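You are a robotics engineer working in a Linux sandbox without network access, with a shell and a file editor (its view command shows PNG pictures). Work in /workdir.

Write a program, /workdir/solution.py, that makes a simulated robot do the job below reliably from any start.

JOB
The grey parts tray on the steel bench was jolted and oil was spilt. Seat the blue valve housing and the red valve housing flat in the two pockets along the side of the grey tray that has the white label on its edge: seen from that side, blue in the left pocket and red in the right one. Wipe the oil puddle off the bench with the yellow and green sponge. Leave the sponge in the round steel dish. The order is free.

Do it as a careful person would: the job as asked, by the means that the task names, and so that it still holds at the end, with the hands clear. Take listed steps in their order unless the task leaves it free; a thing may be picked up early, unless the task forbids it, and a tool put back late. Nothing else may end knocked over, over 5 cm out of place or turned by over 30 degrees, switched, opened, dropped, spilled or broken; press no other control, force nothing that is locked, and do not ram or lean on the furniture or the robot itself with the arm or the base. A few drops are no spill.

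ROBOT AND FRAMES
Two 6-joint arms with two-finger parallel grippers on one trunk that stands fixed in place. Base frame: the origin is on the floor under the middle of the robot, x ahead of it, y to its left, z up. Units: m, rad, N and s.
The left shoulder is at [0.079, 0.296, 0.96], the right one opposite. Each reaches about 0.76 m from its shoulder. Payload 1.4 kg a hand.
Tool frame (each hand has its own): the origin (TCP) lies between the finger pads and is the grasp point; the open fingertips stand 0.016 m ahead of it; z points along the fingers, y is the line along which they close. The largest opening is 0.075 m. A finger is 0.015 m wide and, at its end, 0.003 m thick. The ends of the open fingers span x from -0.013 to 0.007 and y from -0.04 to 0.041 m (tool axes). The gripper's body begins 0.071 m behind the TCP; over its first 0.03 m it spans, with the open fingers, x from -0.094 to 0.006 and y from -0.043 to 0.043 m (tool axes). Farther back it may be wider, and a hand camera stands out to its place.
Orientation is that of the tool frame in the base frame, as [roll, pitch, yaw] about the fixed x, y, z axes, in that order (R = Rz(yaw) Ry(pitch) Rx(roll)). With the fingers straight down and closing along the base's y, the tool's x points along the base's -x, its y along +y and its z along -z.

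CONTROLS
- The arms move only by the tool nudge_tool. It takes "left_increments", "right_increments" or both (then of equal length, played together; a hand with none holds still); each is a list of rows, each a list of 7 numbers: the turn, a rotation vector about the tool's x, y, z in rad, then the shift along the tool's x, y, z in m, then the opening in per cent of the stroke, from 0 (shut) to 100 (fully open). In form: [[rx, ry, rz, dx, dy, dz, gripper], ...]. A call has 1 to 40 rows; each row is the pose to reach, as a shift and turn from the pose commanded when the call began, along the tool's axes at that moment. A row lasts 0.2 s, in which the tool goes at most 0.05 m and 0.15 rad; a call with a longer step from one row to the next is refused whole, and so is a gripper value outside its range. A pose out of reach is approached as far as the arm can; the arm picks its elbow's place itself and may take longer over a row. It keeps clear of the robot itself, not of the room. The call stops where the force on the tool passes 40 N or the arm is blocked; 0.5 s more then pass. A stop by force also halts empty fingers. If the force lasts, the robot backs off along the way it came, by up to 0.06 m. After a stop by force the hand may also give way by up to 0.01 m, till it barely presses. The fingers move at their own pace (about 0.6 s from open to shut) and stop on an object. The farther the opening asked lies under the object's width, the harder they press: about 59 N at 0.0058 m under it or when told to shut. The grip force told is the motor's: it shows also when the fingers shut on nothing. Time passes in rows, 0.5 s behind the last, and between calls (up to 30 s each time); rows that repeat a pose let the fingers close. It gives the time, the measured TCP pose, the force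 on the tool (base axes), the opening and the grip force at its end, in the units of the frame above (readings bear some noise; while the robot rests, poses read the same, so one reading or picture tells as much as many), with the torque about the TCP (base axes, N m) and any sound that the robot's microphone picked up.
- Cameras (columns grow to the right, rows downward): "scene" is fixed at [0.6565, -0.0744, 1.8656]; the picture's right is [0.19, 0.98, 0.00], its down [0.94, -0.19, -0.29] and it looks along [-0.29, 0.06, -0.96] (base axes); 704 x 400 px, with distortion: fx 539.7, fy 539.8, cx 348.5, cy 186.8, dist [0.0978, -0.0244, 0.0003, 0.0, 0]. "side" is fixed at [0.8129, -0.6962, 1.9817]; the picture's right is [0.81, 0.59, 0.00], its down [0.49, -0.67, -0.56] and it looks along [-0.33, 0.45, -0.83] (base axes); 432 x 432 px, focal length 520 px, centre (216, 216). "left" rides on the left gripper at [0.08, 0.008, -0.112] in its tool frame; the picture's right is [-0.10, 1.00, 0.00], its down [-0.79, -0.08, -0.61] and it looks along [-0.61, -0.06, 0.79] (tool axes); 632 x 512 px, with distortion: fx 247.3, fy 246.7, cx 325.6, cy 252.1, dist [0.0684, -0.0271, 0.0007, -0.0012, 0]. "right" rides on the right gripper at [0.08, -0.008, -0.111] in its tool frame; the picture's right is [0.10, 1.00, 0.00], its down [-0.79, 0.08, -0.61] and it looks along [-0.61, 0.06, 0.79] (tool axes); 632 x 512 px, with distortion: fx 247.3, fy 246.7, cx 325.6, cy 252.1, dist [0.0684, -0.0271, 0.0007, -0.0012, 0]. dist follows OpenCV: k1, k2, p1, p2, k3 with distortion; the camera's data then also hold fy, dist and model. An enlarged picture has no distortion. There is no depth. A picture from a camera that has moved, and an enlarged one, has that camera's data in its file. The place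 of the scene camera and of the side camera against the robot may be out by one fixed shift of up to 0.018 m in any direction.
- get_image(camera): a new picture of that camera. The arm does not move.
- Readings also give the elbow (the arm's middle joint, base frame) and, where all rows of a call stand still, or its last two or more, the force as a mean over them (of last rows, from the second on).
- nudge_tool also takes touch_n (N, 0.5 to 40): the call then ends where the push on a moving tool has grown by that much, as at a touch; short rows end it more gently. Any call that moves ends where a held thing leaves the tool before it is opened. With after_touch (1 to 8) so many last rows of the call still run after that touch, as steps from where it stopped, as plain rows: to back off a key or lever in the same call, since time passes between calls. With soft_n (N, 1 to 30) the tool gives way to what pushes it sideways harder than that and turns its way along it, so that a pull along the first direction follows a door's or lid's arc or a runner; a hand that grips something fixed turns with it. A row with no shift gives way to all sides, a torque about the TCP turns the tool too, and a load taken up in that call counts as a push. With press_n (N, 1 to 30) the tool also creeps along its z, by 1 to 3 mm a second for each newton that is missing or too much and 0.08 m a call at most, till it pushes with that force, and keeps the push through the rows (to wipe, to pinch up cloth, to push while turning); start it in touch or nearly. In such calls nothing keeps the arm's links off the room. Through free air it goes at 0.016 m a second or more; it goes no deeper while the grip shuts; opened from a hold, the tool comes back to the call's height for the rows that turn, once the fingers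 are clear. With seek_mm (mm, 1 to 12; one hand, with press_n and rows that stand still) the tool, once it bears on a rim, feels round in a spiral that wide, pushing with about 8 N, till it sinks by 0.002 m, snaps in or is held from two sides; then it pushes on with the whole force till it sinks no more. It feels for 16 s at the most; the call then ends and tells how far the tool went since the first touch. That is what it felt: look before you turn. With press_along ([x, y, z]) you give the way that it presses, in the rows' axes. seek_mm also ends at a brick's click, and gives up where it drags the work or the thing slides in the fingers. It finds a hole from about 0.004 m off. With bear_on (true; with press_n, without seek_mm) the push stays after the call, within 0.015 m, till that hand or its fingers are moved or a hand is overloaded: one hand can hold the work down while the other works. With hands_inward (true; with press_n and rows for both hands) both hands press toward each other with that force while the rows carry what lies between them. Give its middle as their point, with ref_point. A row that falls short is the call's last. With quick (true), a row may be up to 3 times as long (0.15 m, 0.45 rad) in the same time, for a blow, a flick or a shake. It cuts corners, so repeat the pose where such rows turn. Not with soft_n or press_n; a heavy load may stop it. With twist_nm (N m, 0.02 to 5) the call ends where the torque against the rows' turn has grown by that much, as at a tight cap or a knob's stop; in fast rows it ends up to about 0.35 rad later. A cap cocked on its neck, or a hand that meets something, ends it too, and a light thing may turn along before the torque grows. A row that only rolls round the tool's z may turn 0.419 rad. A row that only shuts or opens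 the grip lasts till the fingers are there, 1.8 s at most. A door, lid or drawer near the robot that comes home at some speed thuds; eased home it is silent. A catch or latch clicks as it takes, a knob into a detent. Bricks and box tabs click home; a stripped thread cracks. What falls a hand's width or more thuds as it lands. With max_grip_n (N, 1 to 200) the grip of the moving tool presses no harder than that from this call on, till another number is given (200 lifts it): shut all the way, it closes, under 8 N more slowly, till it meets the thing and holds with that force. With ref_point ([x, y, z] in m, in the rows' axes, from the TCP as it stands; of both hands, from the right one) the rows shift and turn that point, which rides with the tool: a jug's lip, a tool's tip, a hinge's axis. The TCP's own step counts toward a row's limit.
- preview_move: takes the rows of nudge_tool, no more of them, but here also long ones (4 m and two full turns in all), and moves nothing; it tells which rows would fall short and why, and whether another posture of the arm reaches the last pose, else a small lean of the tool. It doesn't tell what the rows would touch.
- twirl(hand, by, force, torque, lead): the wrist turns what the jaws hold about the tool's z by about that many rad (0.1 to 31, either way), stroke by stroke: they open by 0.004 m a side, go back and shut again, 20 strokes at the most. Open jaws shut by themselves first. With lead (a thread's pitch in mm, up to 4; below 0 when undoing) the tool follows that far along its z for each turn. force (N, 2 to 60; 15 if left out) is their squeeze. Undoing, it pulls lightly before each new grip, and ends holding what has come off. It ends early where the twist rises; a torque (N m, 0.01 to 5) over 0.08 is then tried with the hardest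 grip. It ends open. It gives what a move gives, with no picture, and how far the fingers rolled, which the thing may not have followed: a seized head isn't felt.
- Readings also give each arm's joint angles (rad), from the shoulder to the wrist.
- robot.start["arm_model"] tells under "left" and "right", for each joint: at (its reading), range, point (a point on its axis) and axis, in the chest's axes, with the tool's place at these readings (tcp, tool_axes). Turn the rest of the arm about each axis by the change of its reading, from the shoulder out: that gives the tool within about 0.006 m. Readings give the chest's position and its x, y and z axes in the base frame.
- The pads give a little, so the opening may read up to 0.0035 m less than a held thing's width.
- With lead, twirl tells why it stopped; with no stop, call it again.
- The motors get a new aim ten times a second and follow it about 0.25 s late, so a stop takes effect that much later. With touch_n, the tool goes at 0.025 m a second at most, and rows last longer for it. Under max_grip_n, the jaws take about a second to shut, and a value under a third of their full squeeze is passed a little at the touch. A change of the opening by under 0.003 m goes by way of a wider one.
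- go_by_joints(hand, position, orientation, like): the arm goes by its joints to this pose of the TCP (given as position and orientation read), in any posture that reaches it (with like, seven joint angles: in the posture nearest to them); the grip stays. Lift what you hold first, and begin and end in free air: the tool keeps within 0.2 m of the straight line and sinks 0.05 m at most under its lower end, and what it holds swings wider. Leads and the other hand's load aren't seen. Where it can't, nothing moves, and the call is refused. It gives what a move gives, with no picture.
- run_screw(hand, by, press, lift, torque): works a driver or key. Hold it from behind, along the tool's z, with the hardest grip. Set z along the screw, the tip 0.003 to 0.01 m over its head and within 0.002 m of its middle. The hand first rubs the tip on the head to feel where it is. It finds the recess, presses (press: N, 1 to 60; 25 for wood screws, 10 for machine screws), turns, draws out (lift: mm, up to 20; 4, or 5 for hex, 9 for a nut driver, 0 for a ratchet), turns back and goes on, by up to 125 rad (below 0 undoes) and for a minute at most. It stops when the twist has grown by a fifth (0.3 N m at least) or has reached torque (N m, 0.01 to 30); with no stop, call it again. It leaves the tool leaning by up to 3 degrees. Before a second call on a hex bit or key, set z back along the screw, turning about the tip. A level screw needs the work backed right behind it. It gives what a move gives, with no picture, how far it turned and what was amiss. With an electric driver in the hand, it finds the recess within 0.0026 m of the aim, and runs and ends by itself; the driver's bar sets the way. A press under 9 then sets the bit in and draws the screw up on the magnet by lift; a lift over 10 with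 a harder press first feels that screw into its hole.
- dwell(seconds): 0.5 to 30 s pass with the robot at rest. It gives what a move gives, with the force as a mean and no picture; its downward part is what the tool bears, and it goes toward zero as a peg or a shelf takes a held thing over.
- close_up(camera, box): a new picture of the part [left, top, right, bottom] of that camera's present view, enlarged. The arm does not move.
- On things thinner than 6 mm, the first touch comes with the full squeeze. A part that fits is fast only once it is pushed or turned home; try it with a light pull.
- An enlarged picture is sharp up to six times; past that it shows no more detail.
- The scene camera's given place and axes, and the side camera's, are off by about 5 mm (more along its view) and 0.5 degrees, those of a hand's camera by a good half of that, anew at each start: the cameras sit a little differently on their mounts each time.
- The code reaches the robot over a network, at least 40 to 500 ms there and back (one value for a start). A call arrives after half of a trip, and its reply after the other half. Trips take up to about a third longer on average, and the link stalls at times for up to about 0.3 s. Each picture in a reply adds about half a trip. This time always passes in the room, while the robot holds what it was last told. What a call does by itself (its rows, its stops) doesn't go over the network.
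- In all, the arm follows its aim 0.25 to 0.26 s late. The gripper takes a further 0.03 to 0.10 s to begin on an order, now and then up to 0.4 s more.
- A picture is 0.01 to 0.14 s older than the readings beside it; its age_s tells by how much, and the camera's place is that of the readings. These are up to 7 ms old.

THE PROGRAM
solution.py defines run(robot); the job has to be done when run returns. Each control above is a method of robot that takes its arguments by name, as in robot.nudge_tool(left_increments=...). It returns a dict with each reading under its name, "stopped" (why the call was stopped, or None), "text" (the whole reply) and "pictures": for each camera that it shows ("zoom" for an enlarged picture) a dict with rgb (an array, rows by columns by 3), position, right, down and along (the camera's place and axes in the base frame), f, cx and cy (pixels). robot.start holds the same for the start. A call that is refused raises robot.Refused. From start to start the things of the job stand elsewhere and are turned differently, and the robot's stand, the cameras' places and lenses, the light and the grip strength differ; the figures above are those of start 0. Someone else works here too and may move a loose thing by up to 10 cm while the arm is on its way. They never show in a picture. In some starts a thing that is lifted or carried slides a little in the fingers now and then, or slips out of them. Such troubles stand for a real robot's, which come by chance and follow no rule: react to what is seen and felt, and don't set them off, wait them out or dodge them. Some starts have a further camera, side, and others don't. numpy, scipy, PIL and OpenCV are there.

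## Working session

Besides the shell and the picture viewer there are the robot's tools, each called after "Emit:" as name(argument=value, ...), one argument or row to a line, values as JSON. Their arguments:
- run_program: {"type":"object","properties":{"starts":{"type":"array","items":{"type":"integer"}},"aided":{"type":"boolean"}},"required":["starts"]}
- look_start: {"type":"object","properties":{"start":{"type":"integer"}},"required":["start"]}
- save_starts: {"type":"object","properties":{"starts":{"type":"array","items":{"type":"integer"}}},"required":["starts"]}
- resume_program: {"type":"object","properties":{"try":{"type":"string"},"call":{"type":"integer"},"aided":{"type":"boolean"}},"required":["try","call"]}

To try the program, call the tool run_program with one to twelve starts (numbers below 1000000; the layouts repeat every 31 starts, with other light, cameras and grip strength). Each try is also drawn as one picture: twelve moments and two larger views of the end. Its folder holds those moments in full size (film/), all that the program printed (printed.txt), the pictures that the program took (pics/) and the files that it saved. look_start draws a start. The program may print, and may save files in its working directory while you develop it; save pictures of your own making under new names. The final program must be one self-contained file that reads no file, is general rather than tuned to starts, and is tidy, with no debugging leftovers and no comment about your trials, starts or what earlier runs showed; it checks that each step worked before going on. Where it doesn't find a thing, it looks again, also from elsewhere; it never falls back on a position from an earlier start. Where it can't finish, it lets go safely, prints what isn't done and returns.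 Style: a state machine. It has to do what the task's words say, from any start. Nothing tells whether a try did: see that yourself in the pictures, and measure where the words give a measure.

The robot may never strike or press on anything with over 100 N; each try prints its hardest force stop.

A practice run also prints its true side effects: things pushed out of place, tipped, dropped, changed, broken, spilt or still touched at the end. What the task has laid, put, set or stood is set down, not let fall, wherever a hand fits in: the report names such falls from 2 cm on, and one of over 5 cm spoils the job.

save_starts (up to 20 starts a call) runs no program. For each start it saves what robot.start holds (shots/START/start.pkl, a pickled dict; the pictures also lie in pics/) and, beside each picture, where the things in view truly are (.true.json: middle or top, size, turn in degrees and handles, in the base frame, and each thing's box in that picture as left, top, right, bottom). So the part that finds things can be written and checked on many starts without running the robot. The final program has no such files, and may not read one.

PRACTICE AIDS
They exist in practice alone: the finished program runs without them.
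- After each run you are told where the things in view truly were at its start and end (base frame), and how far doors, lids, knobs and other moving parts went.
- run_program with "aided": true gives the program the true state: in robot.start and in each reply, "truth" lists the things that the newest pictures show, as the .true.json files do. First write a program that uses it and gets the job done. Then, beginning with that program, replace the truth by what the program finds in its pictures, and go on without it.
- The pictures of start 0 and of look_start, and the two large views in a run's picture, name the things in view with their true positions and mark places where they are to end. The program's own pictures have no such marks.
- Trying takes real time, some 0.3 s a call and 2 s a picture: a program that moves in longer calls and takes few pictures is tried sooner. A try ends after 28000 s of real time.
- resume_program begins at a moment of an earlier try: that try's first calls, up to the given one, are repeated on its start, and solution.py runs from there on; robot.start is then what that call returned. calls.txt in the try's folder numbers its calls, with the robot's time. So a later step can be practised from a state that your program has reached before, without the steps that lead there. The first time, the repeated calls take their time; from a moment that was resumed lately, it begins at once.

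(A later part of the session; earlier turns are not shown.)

```bash
cd /workdir; sed -n 1,360p src/d_job.py
```

```text
# ---------------------------------------------------------------- seeing

# How far a fit may turn and shift from its guess: standard deviations about and along x, y, z.
FROM_AFAR = np.array([0.003, 0.003, 0.1, 0.02, 0.02, 0.02])
FROM_HAND = np.array([0.06, 0.06, 0.1, 0.01, 0.01, 0.01])
ANY_LEAN = np.array([0.2, 0.2, 0.1, 0.01, 0.01, 0.01])


def turned(pose, yaws):
    return [pose @ level(0, 0, 0, yaw) for yaw in yaws]


def about(pose, shape):
    """The pose and a few slight turns of it."""
    return turned(pose, [0.0] if shape is DISH else np.radians([0, -4, 4, -8, 8]))


def leaned(poses, lean, pivot, shares):
    """The poses, and each of them leaned about the pivot and raised by all blends of these shares."""
    changes = lattice(shares, shares, [0], [0], [0], shares) * (lean, lean, 0, 0, 0, 0.012)
    return poses[:1] + [perturbed(pose, change, pivot) for change in changes for pose in poses]


def best_near(picture, shape, guesses, reach, spread):
    """The best good fit within reach of the guesses, or None."""
    middle = guesses[0][:2, 3]
    step = 0.002 if reach > 0.03 or shape in (TRAY, DISH) else 0.001
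    fits = match(picture, shape, guesses, middle - reach, middle + reach, spread, step)
    fits.append(refine(picture, shape, guesses[0], guesses[0], spread, apply(guesses[0], shape.top), 0.004))
    return max((fit for fit in fits if fit.good), key=lambda fit: fit.score, default=None)


class Eyes:
    """Keeps the map and the hands' poses up to date from pictures."""
    STRIPS = ((0.1, 0.56), (-0.25, 0.25), (-0.62, -0.1))

    def __init__(self, robot, bench):
        self.bench = bench
        self.fixed = [Camera(robot, name) for name in ('scene', 'side') if name in robot.start['pictures']]

    def survey(self):
        """Map the bench with the fixed cameras, dropping from the map what they do not show."""
        bench, overview = self.bench, self.fixed[0].picture()
        for shape in THINGS:
            if not (self.confirm(overview, shape) or any(self.spot(shape, *view) for view in self.views(overview))):
                bench.things.pop(shape, None)
        bench.note_others(overview.without(*bench.solids()))
        if bench.oil is None:
            any(self.spot_oil(*view) for view in self.views(overview))

    def views(self, overview):
        """Camera, picture and area: the overview first, then close-ups, then the other camera."""
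        yield self.fixed[0], overview, *WORK_AREA
        for camera, strip in product(self.fixed, self.STRIPS):
            low, high = np.c_[WORK_AREA[:, 0], strip]
            yield camera, camera.picture(lattice(*zip(low, high), [BENCH])), low, high

    def note_resting(self, picture, shape, pose):
        """Map a pose seen from afar, slid along the line of sight to the height at which the thing rests."""
        height = BENCH + {None: 0, TRAY: POCKET_FLOOR, DISH: DISH_FLOOR}[self.bench.base_at(shape, pose)]
        place = picture.onto_plane(apply(pose, shape.top), height + shape.size[2])
        self.bench.things[shape] = level(*place[:2], height, yaw_of(pose))

    def confirm(self, picture, shape):
        """Whether the thing still lies about where the map has it."""
        if shape not in self.bench:
            return False
        known = self.bench[shape]
        fit = best_near(picture, self.bench.showing(shape, known), about(known, shape), 0.02, FROM_AFAR)
        if fit is None or fit.support < 0.7:
            return False
        self.note_resting(picture, shape, fit.pose)
        return True

    def spot(self, shape, camera, picture, low, high):
        """Whether the shape shows within the area, and in a close-up too."""
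        spread = FROM_AFAR if camera in self.fixed else FROM_HAND
        blanks = [] if shape is TRAY else self.bench.blanks()
        guesses = turned(level(*(low + high) / 2, BENCH, 0), shape.yaws)
        for candidate in match(picture, shape, guesses, low, high, spread):
            if candidate.support > 0.4 and all(sideways(candidate.pose, blank) > 0.015 for blank in blanks):
                close = camera.picture(apply(candidate.pose, shape.corners(0.04)))
                fit = best_near(close, self.bench.showing(shape, candidate.pose), about(candidate.pose, shape), 0.01, spread)
                if fit:
                    self.note_resting(close, shape, fit.pose)
                    return True
        return False

    def spot_oil(self, camera, picture, low, high):
        """Whether the puddle shows within the area; glare may split it, so a close-up adds the rest."""
        found = oil_patches(picture.without(*self.bench.solids()), low, high, 0.002)
        if found:
            self.bench.oil = max(found[0], self.oil_near(camera, found[0]), key=len)
        return bool(found)

    def oil_near(self, camera, puddle):
        """The places with oil that a close-up shows at and beside the puddle's place."""
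        low, high = puddle[:, :2].min(axis=0) - 0.055, puddle[:, :2].max(axis=0) + 0.055
        picture = camera.picture(lattice(*zip(low, high), [BENCH])).without(*self.bench.solids(margin=0.008))
        return np.concatenate([np.empty((0, 3)), *oil_patches(picture, low, high, 2e-5)])

    def sight(self, hand, shape, wide=False):
        """Look at a thing, and at what it lies on, with the hand's camera.

        A close look that fails is followed by a wide one, which also finds a thing that was moved.
        """
        bench = self.bench
        picture = hand.picture(None if wide else apply(hand.pose, lattice((-0.045, 0.06), (-0.06, 0.06), [0.02])))
        if hand.load is not None:
            self.sight_load(hand, picture)
        for thing in filter(None, (bench.base_of(shape), shape)):
            fit = self.find(hand, picture, thing, wide)
            if fit is None and wide:
                raise Setback(f'the {hand.side} camera does not show the {thing.name}')
            if not wide and (fit is None or fit.support < 0.72):
                return self.sight(hand, shape, True)
            if bench.base_at(thing, fit.pose) is None and tilt_of(fit.pose) < 0.17:
                picture.pose = self.register(hand, thing, fit.pose) @ picture.pose
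            else:
                bench.place(thing, fit.pose)

    def find(self, hand, picture, shape, wide):
        """The best fit in a hand's picture, trying ever looser guesses until one is clearly right."""
        bench, known = self.bench, self.bench[shape]
        if shape in (TRAY, DISH):
            picture = picture.without(*bench.solids(TRAY, DISH))
        if bench.base_of(shape) is None:
            spread, lean, pivot = FROM_HAND, 0.08, hand.pose[:3, 3]
        else:
            spread, lean, pivot = ANY_LEAN, 0.25, known[:3, 3]
        attempts = [(about(known, shape), 0.015, 0)]
        if wide:
            attempts = [(leaned(about(known, shape), lean, pivot, (-1, 0, 1)), 0.04, 0.88),
                        (leaned(about(known, shape), lean, pivot, (-1.4, -0.5, 0.5, 1.4)), 0.05, 0.75),
                        (turned(level(*known[:3, 3], 0), shape.yaws), 0.13, 0)]
        fits = []
        for guesses, reach, enough in attempts:
            fits += filter(None, [best_near(picture, bench.showing(shape, known), guesses, reach, spread)])
            if any(fit.support > enough for fit in fits):
                break
        return max(fits, key=lambda fit: fit.score, default=None)

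    def register(self, hand, shape, seen):
        """Learn the hand's error from a thing that stands flat on the bench; returns the correction.

        A misfit too large to be the hand's means that the thing has been moved.
        """
        known = self.bench[shape]
        flat = perturbed(seen, np.r_[np.cross(seen[:3, 2], UP), 0, 0, 0], hand.pose[:3, 3])
        turn = wrapped(yaw_of(flat) - yaw_of(known), np.pi)
        if sideways(flat, known) < hand.doubt and abs(turn) < 0.14:
            pose = level(*known[:2, 3], BENCH, yaw_of(flat) - turn)
        else:
            pose = level(*flat[:2, 3], BENCH, yaw_of(flat))
        correction = pose @ inv(seen)
        self.bench.place(shape, pose)
        hand.correct(correction)
        return correction

    def sight_load(self, hand, picture):
        """Measure how the load sits in the fingers, then mask it in the picture."""
        load = hand.load
        if load is SPONGE:
            held = picture.share(load.skin, apply(hand.load_pose, load.inside * (1, 0.5, 1))) > 0.3
        else:
            shape = self.bench.showing(load, hand.load_pose)
            swings = [hand.pose @ frame(axes=rotation((0, swing, 0))) @ hand.in_hand for swing in np.radians([0, -12, 12, -24, 24])]
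            fit = refine(picture, shape, swings[0], swings[0], ANY_LEAN, hand.pose[:3, 3], 0.004)
            if fit.support < 0.8:
                fit = max(filter(None, (fit, best_near(picture, shape, swings, 0.025, ANY_LEAN))), key=lambda fit: fit.score)
            held = fit.good
            if held:
                hand.in_hand = inv(hand.pose) @ fit.pose
        if not held:
            raise Setback(f'the {load.name} does not sit in the fingers as it should')
        picture.hide(apply(hand.load_pose, load.corners(0.006 if load is SPONGE else 0)))


# ---------------------------------------------------------------- planning

@dataclass
class Grasp:
    """The tool's pose in the thing's frame, and the openings before and at the grip."""
    tool: np.ndarray
    opening: float
    width: float
    cost: float


@dataclass
class Plan:
    """A way to deal with a thing: grip it for its task, grip it to move it (relay), or hook and pull it."""
    hand: Hand
    shape: Shape
    grasp: Grasp = None
    cost: float = 200.0
    relay: bool = False
    pull: np.ndarray = None


TIP_HEIGHT = 0.0105
SPONGE_WAIST = 0.032
HOOK_OPENING = 0.003
EASY_REACH = 0.47
ANY_TURN = np.radians([0, 180, 15, 195, -15, 165, 30, 210, -30, 150, 60, 240, -60, 120, 90, 270])


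@lru_cache
def grasps(shape):
    """The ways to grip the thing from above, best first, with leans that extend the arm's reach."""
    if shape is SPONGE:
        ways, most_roll = [(turn, SPONGE_WAIST, FULL_OPENING, 0) for turn in (0, 2)], 8
    else:
        length, width = shape.size[:2]
        ways, most_roll = [(turn, width, width + room, cost) for turn in (0, 2) for room, cost in ((0.026, 0), (0.014, 6))], 12
        ways += [(turn, length, FULL_OPENING, 22) for turn in (1, 3)]
    found = []
    for (turn, width, opening, cost), pitch, roll in product(ways, range(-36, 37, 4), range(-most_roll, most_roll + 1, 4)):
        tool = tool_pose((0, 0, 0), turn * np.pi / 2, np.radians([roll, pitch, 0]))
        tips = np.r_[finger_points(width, -1), finger_points(width, 1)].reshape(-1, 3)
        pad = apply(tool, (-0.002, 0, 0.008))
        tool[:3, 3] = -pad[0], -pad[1], TIP_HEIGHT - apply(tool, tips)[:, 2].min()
        found.append(Grasp(tool, opening, width, cost + 0.5 * abs(pitch) + 0.01 * pitch ** 2 + 2.5 * abs(roll)))
    return sorted(found, key=lambda grasp: grasp.cost)


def hooks(shape, outward):
    """The ways to hold the shut fingers, leaning over the thing, behind the middle of one side; best first."""
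    found, height = [], shape.size[2] / 2
    for side, roll, pitch in product((-1, 1), range(0, 51, 5), range(-20, 31, 10)):
        tool = tool_pose((0, 0, 0), np.arctan2(outward[1], outward[0]) - side * np.pi / 2, np.radians([side * roll, -pitch, 0]))
        behind = abs(outward @ shape.size) / 2 + height * np.tan(np.radians(roll + 10)) + 0.009
        tool[:3, 3] = behind * outward + height * UP - apply(tool, (0, 0, FINGER[-1, 0]))
        found.append(Grasp(tool, HOOK_OPENING, 0, (18 if shape is SPONGE else 45) + 0.2 * (roll + abs(pitch))))
    return sorted(found, key=lambda hook: hook.cost)


def squared(in_hand):
    """The pose in the tool's frame into which the shutting pads press a box."""
    across = in_hand[:3, abs(in_hand[1, :3]).argmax()]
    pose = frame(axes=rotation(np.cross(across * np.sign(across[1]), (0, 1, 0)))) @ in_hand
    pose[1, 3] = 0
    return pose


def reach_cost(hand, pose):
    margin = hand.margin(raised(pose, 0.025))
    margin = margin if margin < 0 else min(margin, hand.margin(pose))
    return np.inf if margin < 0 else 100 * max(0, 0.12 - margin)


def best_place(hand, in_hand, opening, blocks, poses):
    """Of several poses for a load, the one that suits the hand best, with its cost; earlier ones are preferred."""
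    best, least = poses[0], np.inf
    for rank, pose in enumerate(poses):
        tool = pose @ inv(in_hand)
        cost = 0.5 * rank + 20000 * max(0, 0.002 - clearance(blocks, apply(tool, hand_points(opening))))
        if cost < least and (cost := cost + reach_cost(hand, tool)) < least:
            best, least = pose, cost
    return best, least


def plan_grasp(hand, shape, bench, stations):
    """The cheapest grasp that is in reach and clear and can bring the thing to one pose of each station."""
    best, blocks = Plan(hand, shape), bench.blocks(shape)
    for grasp in grasps(shape):
        if grasp.cost >= best.cost:
            break
        tool = bench[shape] @ grasp.tool
        gap = clearance(blocks, apply(tool, hand_points(grasp.opening)))
        cost = grasp.cost + 4000 * max(0, 0.009 - gap) + 3 * angle_between(tool, hand.pose)
        if gap > 0.002 and cost < best.cost and (cost := cost + reach_cost(hand, tool)) < best.cost:
            cost += sum(best_place(hand, squared(inv(grasp.tool)), grasp.width, blocks, poses)[1] for poses in stations)
            if cost < best.cost:
                best = Plan(hand, shape, grasp, cost)
    return best


def plan_hook(hand, shape, bench):
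    """The cheapest way to slide a thing that lies too far out toward the hand's shoulder."""
    best, blocks, pose = Plan(hand, shape), bench.blocks(shape), bench[shape]
    rim = apply(pose, outline(*shape.size[:2], shape.radius, (0, 0, 0.014), 0.01)[0])
    offset = (pose[:3, 3] - hand.arm.points[0]) * (1, 1, 0)
    for outward in np.array([(1, 0, 0), (-1, 0, 0), (0, 1, 0), (0, -1, 0)]):
        way, slide = -pose[:3, :3] @ outward, 0.0
        while slide < 0.105 and norm(offset + slide * way) > EASY_REACH and clearance(blocks, rim + (slide + 0.02) * way) > 0.008:
            slide += 0.01
        if norm(offset + slide * way) > norm(offset) - 0.025:
            continue
        for hook in hooks(shape, outward):
            tool, pull = pose @ hook.tool, (slide + 0.007) * way
            cost = hook.cost + 100 * max(0, norm(offset + slide * way) - EASY_REACH) + 3 * angle_between(tool, hand.pose)
            swept = np.concatenate([apply(tool, hand_points(hook.opening)) + part for part in np.linspace(0, pull, 5)])
            if cost < best.cost and clearance(blocks, swept) > 0.008 and (cost := cost + reach_cost(hand, tool)) < best.cost:
                best = Plan(hand, shape, hook, cost, pull=tool[:3, :3].T @ pull)
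    return best


def travel(hand, bench, goal, within=0.005):
    """Go to the goal no higher than is needed to clear everything on the way."""
    points, margin = hand_points(max(hand.opening, hand.wanted_opening)), 0.03
    if hand.load is not None:
        length, width, _ = hand.load.size
        underside = lattice(np.linspace(-0.5, 0.5, 5) * length, np.linspace(-0.5, 0.5, 3) * width, [0])
        points, margin = np.r_[points, apply(hand.in_hand, underside)], 0.014
    start, blocks = hand.pose, bench.blocks()
    for height in min(start[2, 3], goal[2, 3]) + np.arange(0, 0.25, 0.005):
        first, second = (raised(pose, max(0, height - pose[2, 3])) for pose in (start, goal))
        if clearance(blocks, np.concatenate([apply(pose, points) for pose in tool_path(first, second, 0.015)])) > margin:
            break
    stride = 0.03 if hand.load is None else 0.02
    if distance(start, first) > 0.003:
        hand.move(first, 0.015, 0.005)
    if distance(second, goal) > 0.003:
        hand.move(second, stride, 0.008)
        stride = 0.012
    hand.move(goal, stride, within)


def vantage(place, height):
    """A pose of the tool from which its camera shows the place clear of the fingers."""
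    return tool_pose((place[0], place[1], BENCH + height), 0, (0, -0.3, 0))


# ---------------------------------------------------------------- the job

class State(Enum):
    SURVEY = auto()
    SEARCH = auto()
    CHOOSE = auto()
    READ_LABEL = auto()
    APPROACH = auto()
    FETCH = auto()
    PICK = auto()
    SEAT = auto()
    WIPE = auto()
    STOW = auto()
    CHECK_BENCH = auto()
    PUT_DOWN = auto()
    RECOVER = auto()
    FINISH = auto()
    DONE = auto()


class Job:
    """The state machine: each state is the method of that name, which returns the next state."""
    MOST_TRIES = 7
    MOST_SETBACKS = 24
    EASY_COST = 22

    def __init__(self, robot):
        self.bench = Map()
        self.eyes = Eyes(robot, self.bench)
        self.hands = Hand(robot, 'left'), Hand(robot, 'right')
        self.hand, self.plan, self.planned_at = self.hands[0], None, None
        self.tries, self.seated = Counter(), set()
        self.label_read, self.oil_left, self.bench_clean = False, None, False
```

```bash
cd /workdir; sed -n 361,710p src/d_job.py; cat dev/hooks.py; cat dev/build.sh dev/st.sh dev/lg.sh
```

```text
    def run(self):
        state, setbacks = State.SURVEY, 0
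        while state is not State.DONE:
            try:
                state = getattr(self, state.name.lower())()
            except Setback as setback:
                print(f'{state.name}: {setback}')
                setbacks += 1
                state = State.RECOVER if setbacks < self.MOST_SETBACKS else State.FINISH

    # ---- what is done and what to do

    def undone(self):
        """What is not done yet, each with the thing to pick up for it."""
        bench = self.bench
        left = [(housing, f'the {housing.name} is not seated') for housing in (BLUE, RED) if housing not in self.seated]
        if bench.oil is None:
            left.append((None, 'the oil was not found'))
        elif not self.bench_clean:
            left.append((SPONGE, 'the oil is not wiped up'))
        if not (SPONGE in bench and DISH in bench and sideways(bench[SPONGE], bench[DISH]) < 0.022):
            left.append((SPONGE, 'the sponge is not in the dish'))
        return left

    def owner(self, base):
        """The hand on the side of the tray or the dish."""
        return self.hands[int(self.bench[base][1, 3] < 0)]

    def goals(self, shape):
        if shape is SPONGE:
            return turned(raised(self.bench[DISH], DISH_FLOOR), ANY_TURN - yaw_of(self.bench[DISH]))
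        return turned(self.bench.pocket(shape), (0, np.pi))

    def on_oil(self, oil):
        """Poses of the sponge on the far part of the oil."""
        middle = oil[:, :2].mean(axis=0)
        outward = middle - self.owner(DISH).arm.points[0, :2]
        return turned(level(*middle + 0.02 * outward / norm(outward), BENCH, 0), ANY_TURN)

    def handy_places(self, shape, near):
        """Free places on the bench, near a pose, where the hand that needs the thing reaches it easily."""
        spots = self.bench.free_spots(shape)
        hand = self.owner(BASES[shape]) if BASES[shape] in self.bench else self.hand
        stretch = abs(norm(spots - hand.arm.points[0, :2], axis=1) - 0.38)
        spots = spots[np.argsort(norm(spots - near[:2, 3], axis=1) + 5 * np.maximum(stretch - 0.06, 0))]
        return [pose for spot in spots[:12:4] for pose in turned(level(*spot, BENCH, 0), ANY_TURN)] or [level(*near[:2, 3], BENCH, 0)]

    def plan_for(self, shape):
        """Grip the thing for its task if that is easy; else it may be better to bring it within easy reach first."""
        bench, owner = self.bench, self.owner(BASES[shape])
        stations = [self.goals(shape)] + ([self.on_oil(self.oil_left)] if shape is SPONGE and self.oil_left is not None else [])
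        plans = [plan_grasp(owner, shape, bench, stations)]
        if plans[0].cost > self.EASY_COST and bench.base_of(shape) is None:
            plans.append(plan_hook(owner, shape, bench))
        if min(plan.cost for plan in plans) > 2 * self.EASY_COST:
            relays = [plan_grasp(hand, shape, bench, [self.handy_places(shape, bench[shape])]) for hand in self.hands]
            plans += [replace(plan, relay=True, cost=plan.cost + self.EASY_COST) for plan in relays]
        return min(plans, key=lambda plan: plan.cost)

    def best_for_load(self, poses):
        return best_place(self.hand, self.hand.in_hand, self.hand.opening, self.bench.blocks(), poses)[0]

    # ---- shared moves

    def park(self, *hands):
        for hand in hands:
            if distance(hand.pose, hand.parking) > 0.06:
                travel(hand, self.bench, hand.parking, None)

    def steer(self, shape, goal, within):
        """Bring the hand to goal(), which depends on the map, as its camera sees the shape."""
        hand = self.hand
        for _ in range(6):
            if sideways(hand.pose, goal()) > 0.02:
                travel(hand, self.bench, goal())
            else:
                hand.move(goal(), 0.008, 0.7 * within)
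            self.eyes.sight(hand, shape)
            if miss(hand.pose, goal()) < within and angle_between(hand.pose, goal()) < 25 * within:
                return
            within *= 1.12
        raise Setback(f'the {hand.side} hand does not come to its place over the {shape.name}')

    def grasp_pose(self, height):
        """The planned pose of the tool, raised by the height, at the thing as it was last seen."""
        pose, planned_at = self.bench[self.plan.shape], self.planned_at
        if sideways(pose, planned_at) > 0.012 or abs(wrapped(yaw_of(pose) - yaw_of(planned_at), np.pi)) > 0.2:
            raise Setback(f'the {self.plan.shape.name} is not where it was seen before')
        if angle_between(pose, planned_at) > np.pi / 2:
            pose = pose @ level(0, 0, 0, np.pi)
        return raised(pose @ self.plan.grasp.tool, height)

    def let_go(self, lift):
        hand, shape = self.hand, self.hand.load
        self.bench.things[shape] = hand.load_pose
        hand.release(FULL_OPENING if shape is SPONGE else min(hand.opening + 0.014, FULL_OPENING))
        hand.move(raised(hand.pose, lift), 0.01, 0.008)

    # ---- the states

    def survey(self):
        self.park(*self.hands)
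        self.eyes.survey()
        return State.CHOOSE if len(self.bench.things) == len(THINGS) and self.bench.oil is not None else State.SEARCH

    def search(self):
        """Look with the hands' cameras for what the fixed ones do not show."""
        bench = self.bench
        for hand in self.hands:
            self.hand = hand
            for x, y in ((0.34, 0.32), (0.48, 0.32), (0.46, 0.1), (0.32, 0.08)):
                if len(bench.things) == len(THINGS) and bench.oil is not None:
                    break
                place = np.array([x, y * hand.sign])
                travel(hand, bench, vantage(place, 0.2), None)
                view = hand, hand.picture(), place - (0.12, 0.22), place + (0.24, 0.22)
                for shape in THINGS:
                    if shape not in bench:
                        self.eyes.spot(shape, *view)
                if bench.oil is None:
                    self.eyes.spot_oil(*view)
            self.park(hand)
        return State.CHOOSE

    def choose(self):
        """Take up the easiest open task."""
        bench = self.bench
        self.seated = {housing for housing in self.seated
                       if housing in bench and TRAY in bench and sideways(bench[housing], bench.pocket(housing)) < 0.012}
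        if self.oil_left is None and not self.bench_clean:
            self.oil_left = bench.oil
        if TRAY in bench and not self.label_read and self.tries[TRAY] < 3:
            return State.READ_LABEL
        wanted = [shape for shape, _ in self.undone() if shape is SPONGE or self.label_read]
        plans = [self.plan_for(shape) for shape in BASES
                 if shape in wanted and shape in bench and BASES[shape] in bench and self.tries[shape] < self.MOST_TRIES]
        plans = [plan for plan in plans if plan.grasp]
        if not plans:
            return State.FINISH
        self.plan = min(plans, key=lambda plan: plan.cost + 30 * (plan.shape is SPONGE) + 20 * self.tries[plan.shape])
        self.tries[self.plan.shape] += 1
        return State.APPROACH

    def read_label(self):
        """Find the side of the tray that has the label; each try looks from another place."""
        bench = self.bench
        hand = self.hand = self.owner(TRAY)
        back, aside, height = ((0.1, 0, 0.09), (0.12, 0.03, 0.12), (0.08, -0.03, 0.07))[self.tries[TRAY]]
        self.tries[TRAY] += 1
        travel(hand, bench, vantage(bench[TRAY][:2, 3] - (back, aside), height))
        self.eyes.sight(hand, TRAY, wide=True)
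        for other in self.hands:
            if other is not hand:
                other.shift_error[:2], other.doubt = hand.shift_error[:2], 0.022
        picture = hand.picture(apply(bench[TRAY], lattice([-TRAY.size[0] / 2], (-0.095, 0.095), (-0.02, 0.04))))
        if not shows_label(picture, bench[TRAY]):
            raise Setback('no white label shows on the side of the grey tray with the empty pockets')
        self.label_read = True
        return State.CHOOSE

    def approach(self):
        """Look at the thing from a little way off and plan anew, then come to just above it."""
        bench, shape = self.bench, self.plan.shape

        def hover():
            return bench[shape] @ self.plan.grasp.tool @ frame((0, 0, -0.03))

        for _ in range(4):
            hand = self.hand = self.plan.hand
            self.park(*(other for other in self.hands if other is not hand))
            hand.wanted_opening = FULL_OPENING if self.plan.pull is None else HOOK_OPENING
            travel(hand, bench, raised(hover(), 0.035), 0.012)
            self.eyes.sight(hand, shape, wide=True)
            if shape is not SPONGE and bench.in_pocket(shape, bench[shape]):
                self.seated.add(shape)
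                return State.SURVEY
            self.plan, self.planned_at = self.plan_for(shape), bench[shape]
            if self.plan.grasp is None:
                raise Setback(f'no hand finds a grip on the {shape.name}')
            if self.plan.hand is hand and sideways(hand.pose, hover()) < 0.03 and angle_between(hand.pose, hover()) < 0.5:
                hand.wanted_opening = self.plan.grasp.opening
                self.steer(shape, lambda: self.grasp_pose(shape.size[2] - TIP_HEIGHT + 0.012), 0.003)
                return State.PICK if self.plan.pull is None else State.FETCH
        raise Setback(f'the plan for the {shape.name} changes with every look')

    def fetch(self):
        """Draw the thing nearer with the shut fingers."""
        hand, shape = self.hand, self.plan.shape
        start = self.grasp_pose(0)
        end = start @ frame(self.plan.pull)
        hand.move(start, 0.006, 0.003)
        hand.move(end, 0.008)
        self.bench.place(shape, end @ inv(start) @ self.bench[shape])
        hand.move(raised(hand.pose, 0.045), 0.01, 0.008)
        return State.SURVEY

    def pick(self):
        hand, shape, grasp = self.hand, self.plan.shape, self.plan.grasp
        if shape is SPONGE:
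            hand.move(self.grasp_pose(0), 0.008, 0.002)
        else:
            self.steer(shape, lambda: self.grasp_pose(0), 0.002)
        in_hand = squared(inv(hand.pose) @ self.bench.things.pop(shape))
        hand.grip(shape, in_hand, *((SPONGE_WAIST, 15) if shape is SPONGE else (0, 200)))
        if abs(hand.opening - grasp.width) > (0.016 if shape is SPONGE else 0.004):
            hand.release(grasp.opening)
            raise Setback(f'the fingers have not shut squarely on the {shape.name}')
        hand.move(raised(hand.pose, 0.018), 0.006, 0.004)
        self.eyes.sight_load(hand, hand.picture(apply(hand.load_pose, shape.corners(0.025))))
        if self.plan.relay:
            return State.PUT_DOWN
        if shape is not SPONGE:
            return State.SEAT
        return State.STOW if self.oil_left is None else State.WIPE

    def seat(self):
        hand, shape, bench = self.hand, self.plan.shape, self.bench
        in_tray = inv(bench[TRAY]) @ self.best_for_load(self.goals(shape))

        def at(height):
            return hand.holding(raised(bench[TRAY] @ in_tray, height))

        travel(hand, bench, at(0.025))
        self.eyes.sight(hand, TRAY, wide=True)
        for _ in range(3):
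            self.steer(TRAY, lambda: at(0.013), 0.0015)
            tips = apply(at(0), hand_points(hand.opening))[:, 2].min() - BENCH
            hand.move(at(max(0, TRAY.size[2] + 0.001 - tips)), 0.003)
            self.eyes.sight(hand, TRAY)
            if bench.in_pocket(shape, hand.load_pose):
                break
        else:
            raise Setback(f'the {shape.name} does not go into its pocket')
        self.let_go(0.03)
        self.eyes.sight(hand, shape)
        if not bench.in_pocket(shape, bench[shape]):
            raise Setback(f'the {shape.name} does not lie flat in its pocket')
        self.seated.add(shape)
        return State.SURVEY

    def wipe(self):
        """Wipe until the fixed camera shows no more oil."""
        hand, bench, oil = self.hand, self.bench, self.oil_left
        for _ in range(3):
            for ends in self.lanes(oil):
                self.wipe_lane(*ends)
            travel(hand, bench, hand.holding(raised(self.best_for_load(self.goals(SPONGE)), 0.045)))
            oil = self.eyes.oil_near(self.eyes.fixed[0], bench.oil)
            if not len(oil):
                break
        return State.STOW

    def lanes(self, oil):
        """The sponge's poses at both ends of each of the overlapping lanes that cover the oil."""
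        origin = self.best_for_load(self.on_oil(oil))
        spots = apply(inv(origin), oil)
        low, high = spots.min(axis=0), spots.max(axis=0)
        spare = max(0, high[0] - low[0] - 0.024)
        rim = outline(*SPONGE.size[:2], SPONGE.radius, (0, 0, 0.012), 0.01)[0]
        lanes = []
        for x in (low[0] + high[0] + np.linspace(spare, -spare, 1 + int(np.ceil(spare / 0.032)))) / 2:
            stops = [origin @ frame((x, y, 0)) for y in np.arange(low[1] - 0.02, high[1] + 0.025, 0.005)]
            stops = [stop for stop in stops if clearance(self.bench.blocks(), apply(stop, rim)) > 0.011]
            if len(stops) > 1:
                lanes.append((stops[0], stops[-1]))
        if not lanes:
            raise Setback('there is no room to wipe')
        return lanes

    def wipe_lane(self, *ends):
        """Press the sponge along the lane and back, aiming short by what leaning fingers slide on as they press."""
        hand = self.hand
        first, last = (shifted(tool, -0.03 * tool[:3, 2] * (1, 1, 0)) for tool in map(hand.holding, ends))
        travel(hand, self.bench, raised(first, 0.015))
        hand.move(first, 0.005)
        hand.rub(last, 2)
        hand.move(raised(hand.pose, 0.025), 0.01, 0.004)

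    def stow(self):
        """Set the sponge in the dish; if it hides too much of the dish from above, look from beside it."""
        hand, bench = self.hand, self.bench
        in_dish = inv(bench[DISH]) @ self.best_for_load(self.goals(SPONGE))

        def at(height):
            return hand.holding(raised(bench[DISH] @ in_dish, height))

        travel(hand, bench, at(0.045))
        try:
            self.eyes.sight(hand, DISH, wide=True)
        except Setback:
            aside = hand.pose[:3, 1] * (1, 1, 0)
            travel(hand, bench, shifted(at(0.05), -0.085 * aside * np.sign(aside @ hand.pose[:3, 3])))
            self.eyes.sight(hand, DISH, wide=True)
        travel(hand, bench, at(0.04), 0.003)
        hand.move(at(0.006), 0.008, 0.003)
        hand.move(at(0), 0.004)
        self.let_go(0.06)
        return State.SURVEY if self.oil_left is None else State.CHECK_BENCH

    def check_bench(self):
        """Look at the puddle's place from nearby, where no glare hides oil."""
        hand, bench = self.hand, self.bench
        travel(hand, bench, vantage(bench.oil.mean(axis=0) + (0.02, 0, 0), 0.12), None)
        oil = self.eyes.oil_near(hand, bench.oil)
        self.bench_clean = len(oil) < 0.01 * len(bench.oil)
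        self.oil_left = None if self.bench_clean else oil
        return State.SURVEY

    def put_down(self):
        """Set the load on a free place of the bench, to be gripped anew."""
        hand = self.hand
        place = self.best_for_load(self.handy_places(hand.load, hand.load_pose))
        travel(hand, self.bench, hand.holding(raised(place, 0.015)))
        hand.move(hand.holding(place), 0.005)
        self.let_go(0.05)
        return State.SURVEY

    def recover(self):
        if self.hand.load is not None:
            return State.PUT_DOWN
        self.hand.move(raised(self.hand.pose, 0.05), 0.012)
        self.hand.forget_errors()
        return State.SURVEY

    def finish(self):
        """Lower what is still held until it bears, let go, clear the hands and report."""
        hand = self.hand
        if hand.load is not None:
            with suppress(Setback):
                hand.move(raised(hand.pose, BENCH - hand.load_pose[2, 3]), 0.004, touch_n=15)
        if hand.load is not None:
            with suppress(Setback):
                self.let_go(0.05)
        for hand in self.hands:
            with suppress(Setback):
                self.park(hand)
        left = [words for _, words in self.undone()]
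        print('Not done: ' + '; '.join(left) if left else 'The job is done.')
        return State.DONE


def run(robot):
    Job(robot).run()


# ======== dev hooks
import time as _time, traceback as _tb, builtins as _bi, pickle as _pk
np.set_printoptions(precision=4, suppress=True, linewidth=220)
_LOG = open('log.txt', 'w'); _N = [0]; _T = [0.0]; _CALLS = [0]
def _log(*a):
    _bi.print(f'[{_CALLS[0]:3d} {_T[0]:6.1f}]', *a, file=_LOG, flush=True)
def print(*a):
    _bi.print(*a); _log('PRINT', *a)
def _ps(p):
    return f'({p[0,3]*1000:.1f},{p[1,3]*1000:.1f},{p[2,3]*1000:.1f}) yaw{np.degrees(yaw_of(p)):.1f} tilt{min(np.degrees(tilt_of(p)),180-np.degrees(tilt_of(p))):.1f}'
def _draw(p, shape, pose, tag):
    im = np.clip(p.rgb, 0, 255).astype(np.uint8).copy(); im[p.hidden > 0] = im[p.hidden > 0] * 0.6 + np.array([0, 0, 50])
    if pose is not None:
        for u in p.pixels(shape.visible_edges(pose, p.eye)[0]):
            cv2.circle(im, tuple(np.round(u * 16).astype(int).tolist()), 14, (255, 0, 255), -1, cv2.LINE_AA, 4)
    _N[0] += 1
    cv2.imwrite(f'f{_CALLS[0]:03d}_{_N[0]:02d}_{tag}.jpg', im[..., ::-1])
def _wrap(owner, name):
    def deco(f):
        old = getattr(owner, name) if not isinstance(owner, dict) else owner[name]
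        def new(*a, **k): return f(old, *a, **k)
        if isinstance(owner, dict): owner[name] = new
        else: setattr(owner, name, new)
    return deco
_LASTFITS = []
@_wrap(globals(), 'match')
def _(old, *a, **k):
    r = old(*a, **k); _LASTFITS[:] = r; return r
@_wrap(globals(), 'best_near')
def _(old, picture, shape, guesses, reach, spread):
    f = old(picture, shape, guesses, reach, spread); g = f or (_LASTFITS[0] if _LASTFITS else None)
    _log('   fit', shape.name, reach, 'OK ' if f else 'BAD', g and f's{g.support:.2f} c{g.colour:.2f} v{g.seen:.2f} {_ps(g.pose)}')
    if spread is not FROM_AFAR or f is None:
        _draw(picture, shape, g and g.pose, shape.name.split()[0] + ('' if f else '_BAD'))
    return f
@_wrap(Eyes, 'sight_load')
def _(old, self, hand, picture):
    before = hand.in_hand; hid = picture.hidden.copy()
    try: old(self, hand, picture)
    finally:
        d = hand.in_hand @ inv(before); after = picture.hidden; picture.hidden = hid
        g = refine(picture, hand.load, hand.load_pose, hand.load_pose, ANY_LEAN, hand.pose[:3, 3], 0.001)
        _log('   load', f's{g.support:.2f} c{g.colour:.2f}', _ps(hand.load_pose), 'inhand', (hand.in_hand[:3, 3] * 1000).round(1), 'dturn', np.degrees(rotation_vector(d[:3, :3])).round(1))
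        if abs(d[:3, 3]).max() > 0.0015 or hand.load is SPONGE or g.support < 0.7: _draw(picture, hand.load, hand.load_pose, 'load')
        picture.hidden = after
@_wrap(Hand, 'correct')
def _(old, self, c):
    old(self, c); _log('   err', self.side, (self.shift_error * 1000).round(1), np.degrees(rotation_vector(self.turn_error)).round(1))
@_wrap(Hand, 'follow')
def _(old, self, poses, **o):
    try: return old(self, poses, **o)
    finally:
        g = poses[-1]; _log(' move', self.side, len(poses), _ps(self.pose), 'miss', ((self.reading - g)[:3, 3] * 1000).round(1), round(np.degrees(angle_between(self.reading, g)), 1), 'F', self._r[self.side + '_force'], 'open', self.opening, self._r[self.side + '_grasp_force'], o or '', self._r.get('stopped') or '')
@_wrap(Hand, 'set_opening')
def _(old, self, *a, **o):
    try: old(self, *a, **o)
    finally: _log(' grip', a, self.opening, self._r[self.side + '_grasp_force'], _ps(self.pose), self._r.get('stopped') or '')
@_wrap(Hand, 'read')
def _(old, self, reply):
    self._r = reply; _T[0] = reply['clock']; old(self, reply)
@_wrap(Job, 'plan_for')
def _(old, self, shape):
    t = _time.process_time(); p = old(self, shape); g = p.grasp; pose = self.bench[shape]
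    _log('   plan', p.hand.side, shape.name, _ps(pose), g and f'tool {_ps(pose @ g.tool)} open {g.opening:.3f} base {g.cost:.1f}', round(p.cost, 1), 'RELAY' * p.relay, '' if p.pull is None else f'HOOK {norm(p.pull):.3f}', f'{_time.process_time()-t:.1f}s'); return p
@_wrap(Eyes, 'survey')
def _(old, self):
    r = old(self)
    for s, p in self.bench.things.items(): _log('   map', s.name, _ps(p))
    _log('   others', [(b.pose[:2, 3].round(3).tolist(), np.round(b.size, 3).tolist()) for b in self.bench.others])
    if self.bench.oil is not None: _log('   oil', len(self.bench.oil), self.bench.oil.min(0)[:2], self.bench.oil.max(0)[:2])
    return r
@_wrap(Eyes, 'oil_near')
def _(old, self, camera, puddle):
    r = old(self, camera, puddle); _log('   oilnear', getattr(camera, 'name', 'hand'), len(puddle), len(r), *((r.min(0)[:2], r.max(0)[:2]) if len(r) else ())); return r
@_wrap(globals(), 'oil_patches')
def _(old, picture, low, high, least):
    r = old(picture, low, high, least)
    if least < 1e-4:
        v, seen, _p = picture.top_view(low, high, BENCH, 0.001); im = np.clip(v, 0, 255).astype(np.uint8); im[~seen] //= 2; m = im.copy()
        for q in r:
            for u in q: cv2.circle(m, (int((u[1] - low[1]) * 1000), int((u[0] - low[0]) * 1000)), 1, (255, 0, 255), -1)
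        _N[0] += 1; cv2.imwrite(f'f{_CALLS[0]:03d}_{_N[0]:02d}_oil.jpg', np.vstack([im, m])[..., ::-1])
    return r
def _dump(kind, self, hand, picture, shape, **more):
    _N[0] += 1; _pk.dump(dict(rgb=np.clip(picture.rgb, 0, 255).astype(np.uint8), hidden=picture.hidden, pose=picture.pose, focal=picture.focal, centre=picture.centre, dist=picture.dist, hand=hand.pose, shape=shape.name, things={s.name: p for s, p in self.bench.things.items()}, **more), open(f'{kind}{_CALLS[0]:03d}_{_N[0]:02d}.pkl', 'wb'))
@_wrap(Eyes, 'find')
def _(old, self, hand, picture, shape, wide):
    _dump('w' if wide else 'c', self, hand, picture, shape); return old(self, hand, picture, shape, wide)
@_wrap(Eyes, 'sight_load')
def _(old, self, hand, picture):
    _dump('l', self, hand, picture, hand.load, in_hand=hand.in_hand); return old(self, hand, picture)
@_wrap(Map, 'in_pocket')
def _(old, self, h, pose):
    r = old(self, h, pose); q = inv(self.pocket(h)) @ pose
    if sideways(pose, self.pocket(h)) < 0.02: _log('   inpocket', r, (q[:3, 3] * 1000).round(1), 'corner', round(apply(q, h.corners())[::2, 2].max() * 1000, 1), 'tilt', round(np.degrees(tilt_of(q)), 1))
    return r
@_wrap(globals(), 'shows_label')
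def _(old, picture, tray):
    def b(ys): return picture.sample(picture.pixels(apply(tray, lattice([-TRAY.size[0] / 2], ys, np.linspace(0.004, 0.012, 5))))[None])[0].min(axis=2)
    e = np.linspace(0.045, 0.08, 8); _log('   label', np.percentile(b(np.linspace(-0.022, 0.022, 30)), 70) / np.median(b(np.r_[e, -e])))
    return old(picture, tray)
for _s in State:
    if hasattr(Job, _s.name.lower()):
        @_wrap(Job, _s.name.lower())
        def _(old, self, _s=_s):
            _log('STATE', _s.name, self.plan and self.plan.shape.name); return old(self)
class _Counting:
    def __init__(s, r): s._r = r
    def __getattr__(s, n):
        v = getattr(s._r, n)
        if n in ('start', 'Refused'): return v
        def call(**k):
            _CALLS[0] += 1
            r = v(**k)
            if 'truth' in r:
                _log('   truth', [(t['name'][:6], t.get('centre'), t.get('yaw'), t.get('tilt')) for t in r['truth'] if 'centre' in t and t['centre'][0] < 0.7])
            return r
        return call
_run = run
def run(robot):
    t = _time.process_time()
    try: _run(_Counting(robot))
    except Exception: print(_tb.format_exc()[-1500:])
    print('calls', _CALLS[0], 'clock', _T[0], 'cpu', round(_time.process_time() - t))
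#!/bin/bash
cd /workdir; cat src/a_vision.py src/b_arms.py src/c_map.py src/d_job.py > dev/core.py
if [ "$1" = clean ]; then cp dev/core.py solution.py; else cat dev/core.py dev/hooks.py > solution.py; fi
python3 -m py_compile solution.py && wc -l solution.py
#!/bin/bash
grep 'STATE\|PRINT' /workdir/runs/$1/log.txt | grep -v 'SURVEY\|CHOOSE\|RECOVER' | sed -e 's/^\[ *\([0-9]*\) *[0-9.]*\] */\1 /; s/STATE //; s/ housing//; s/PRINT [A-Z_]*:/!/; s/ None//' | cut -c1-48 | tr '\n' ';'; echo
#!/bin/bash
# lg.sh RUN FROM TO : log lines between calls, compact
awk -v a=$2 -v b=$3 '{n=substr($0,2,3)+0; if(n>=a&&n<=b) print}' /workdir/runs/$1/log.txt | grep -v ' map \| others ' | sed -e 's/^\[ *\([0-9]*\) *[0-9.]*\] */\1 /' -e 's/ F \[[^]]*\] open [0-9.]* [0-9.]*//' -e 's/  */ /g' -e 's/ housing//; s/grey tray/tray/' | cut -c1-${4:-150}
```

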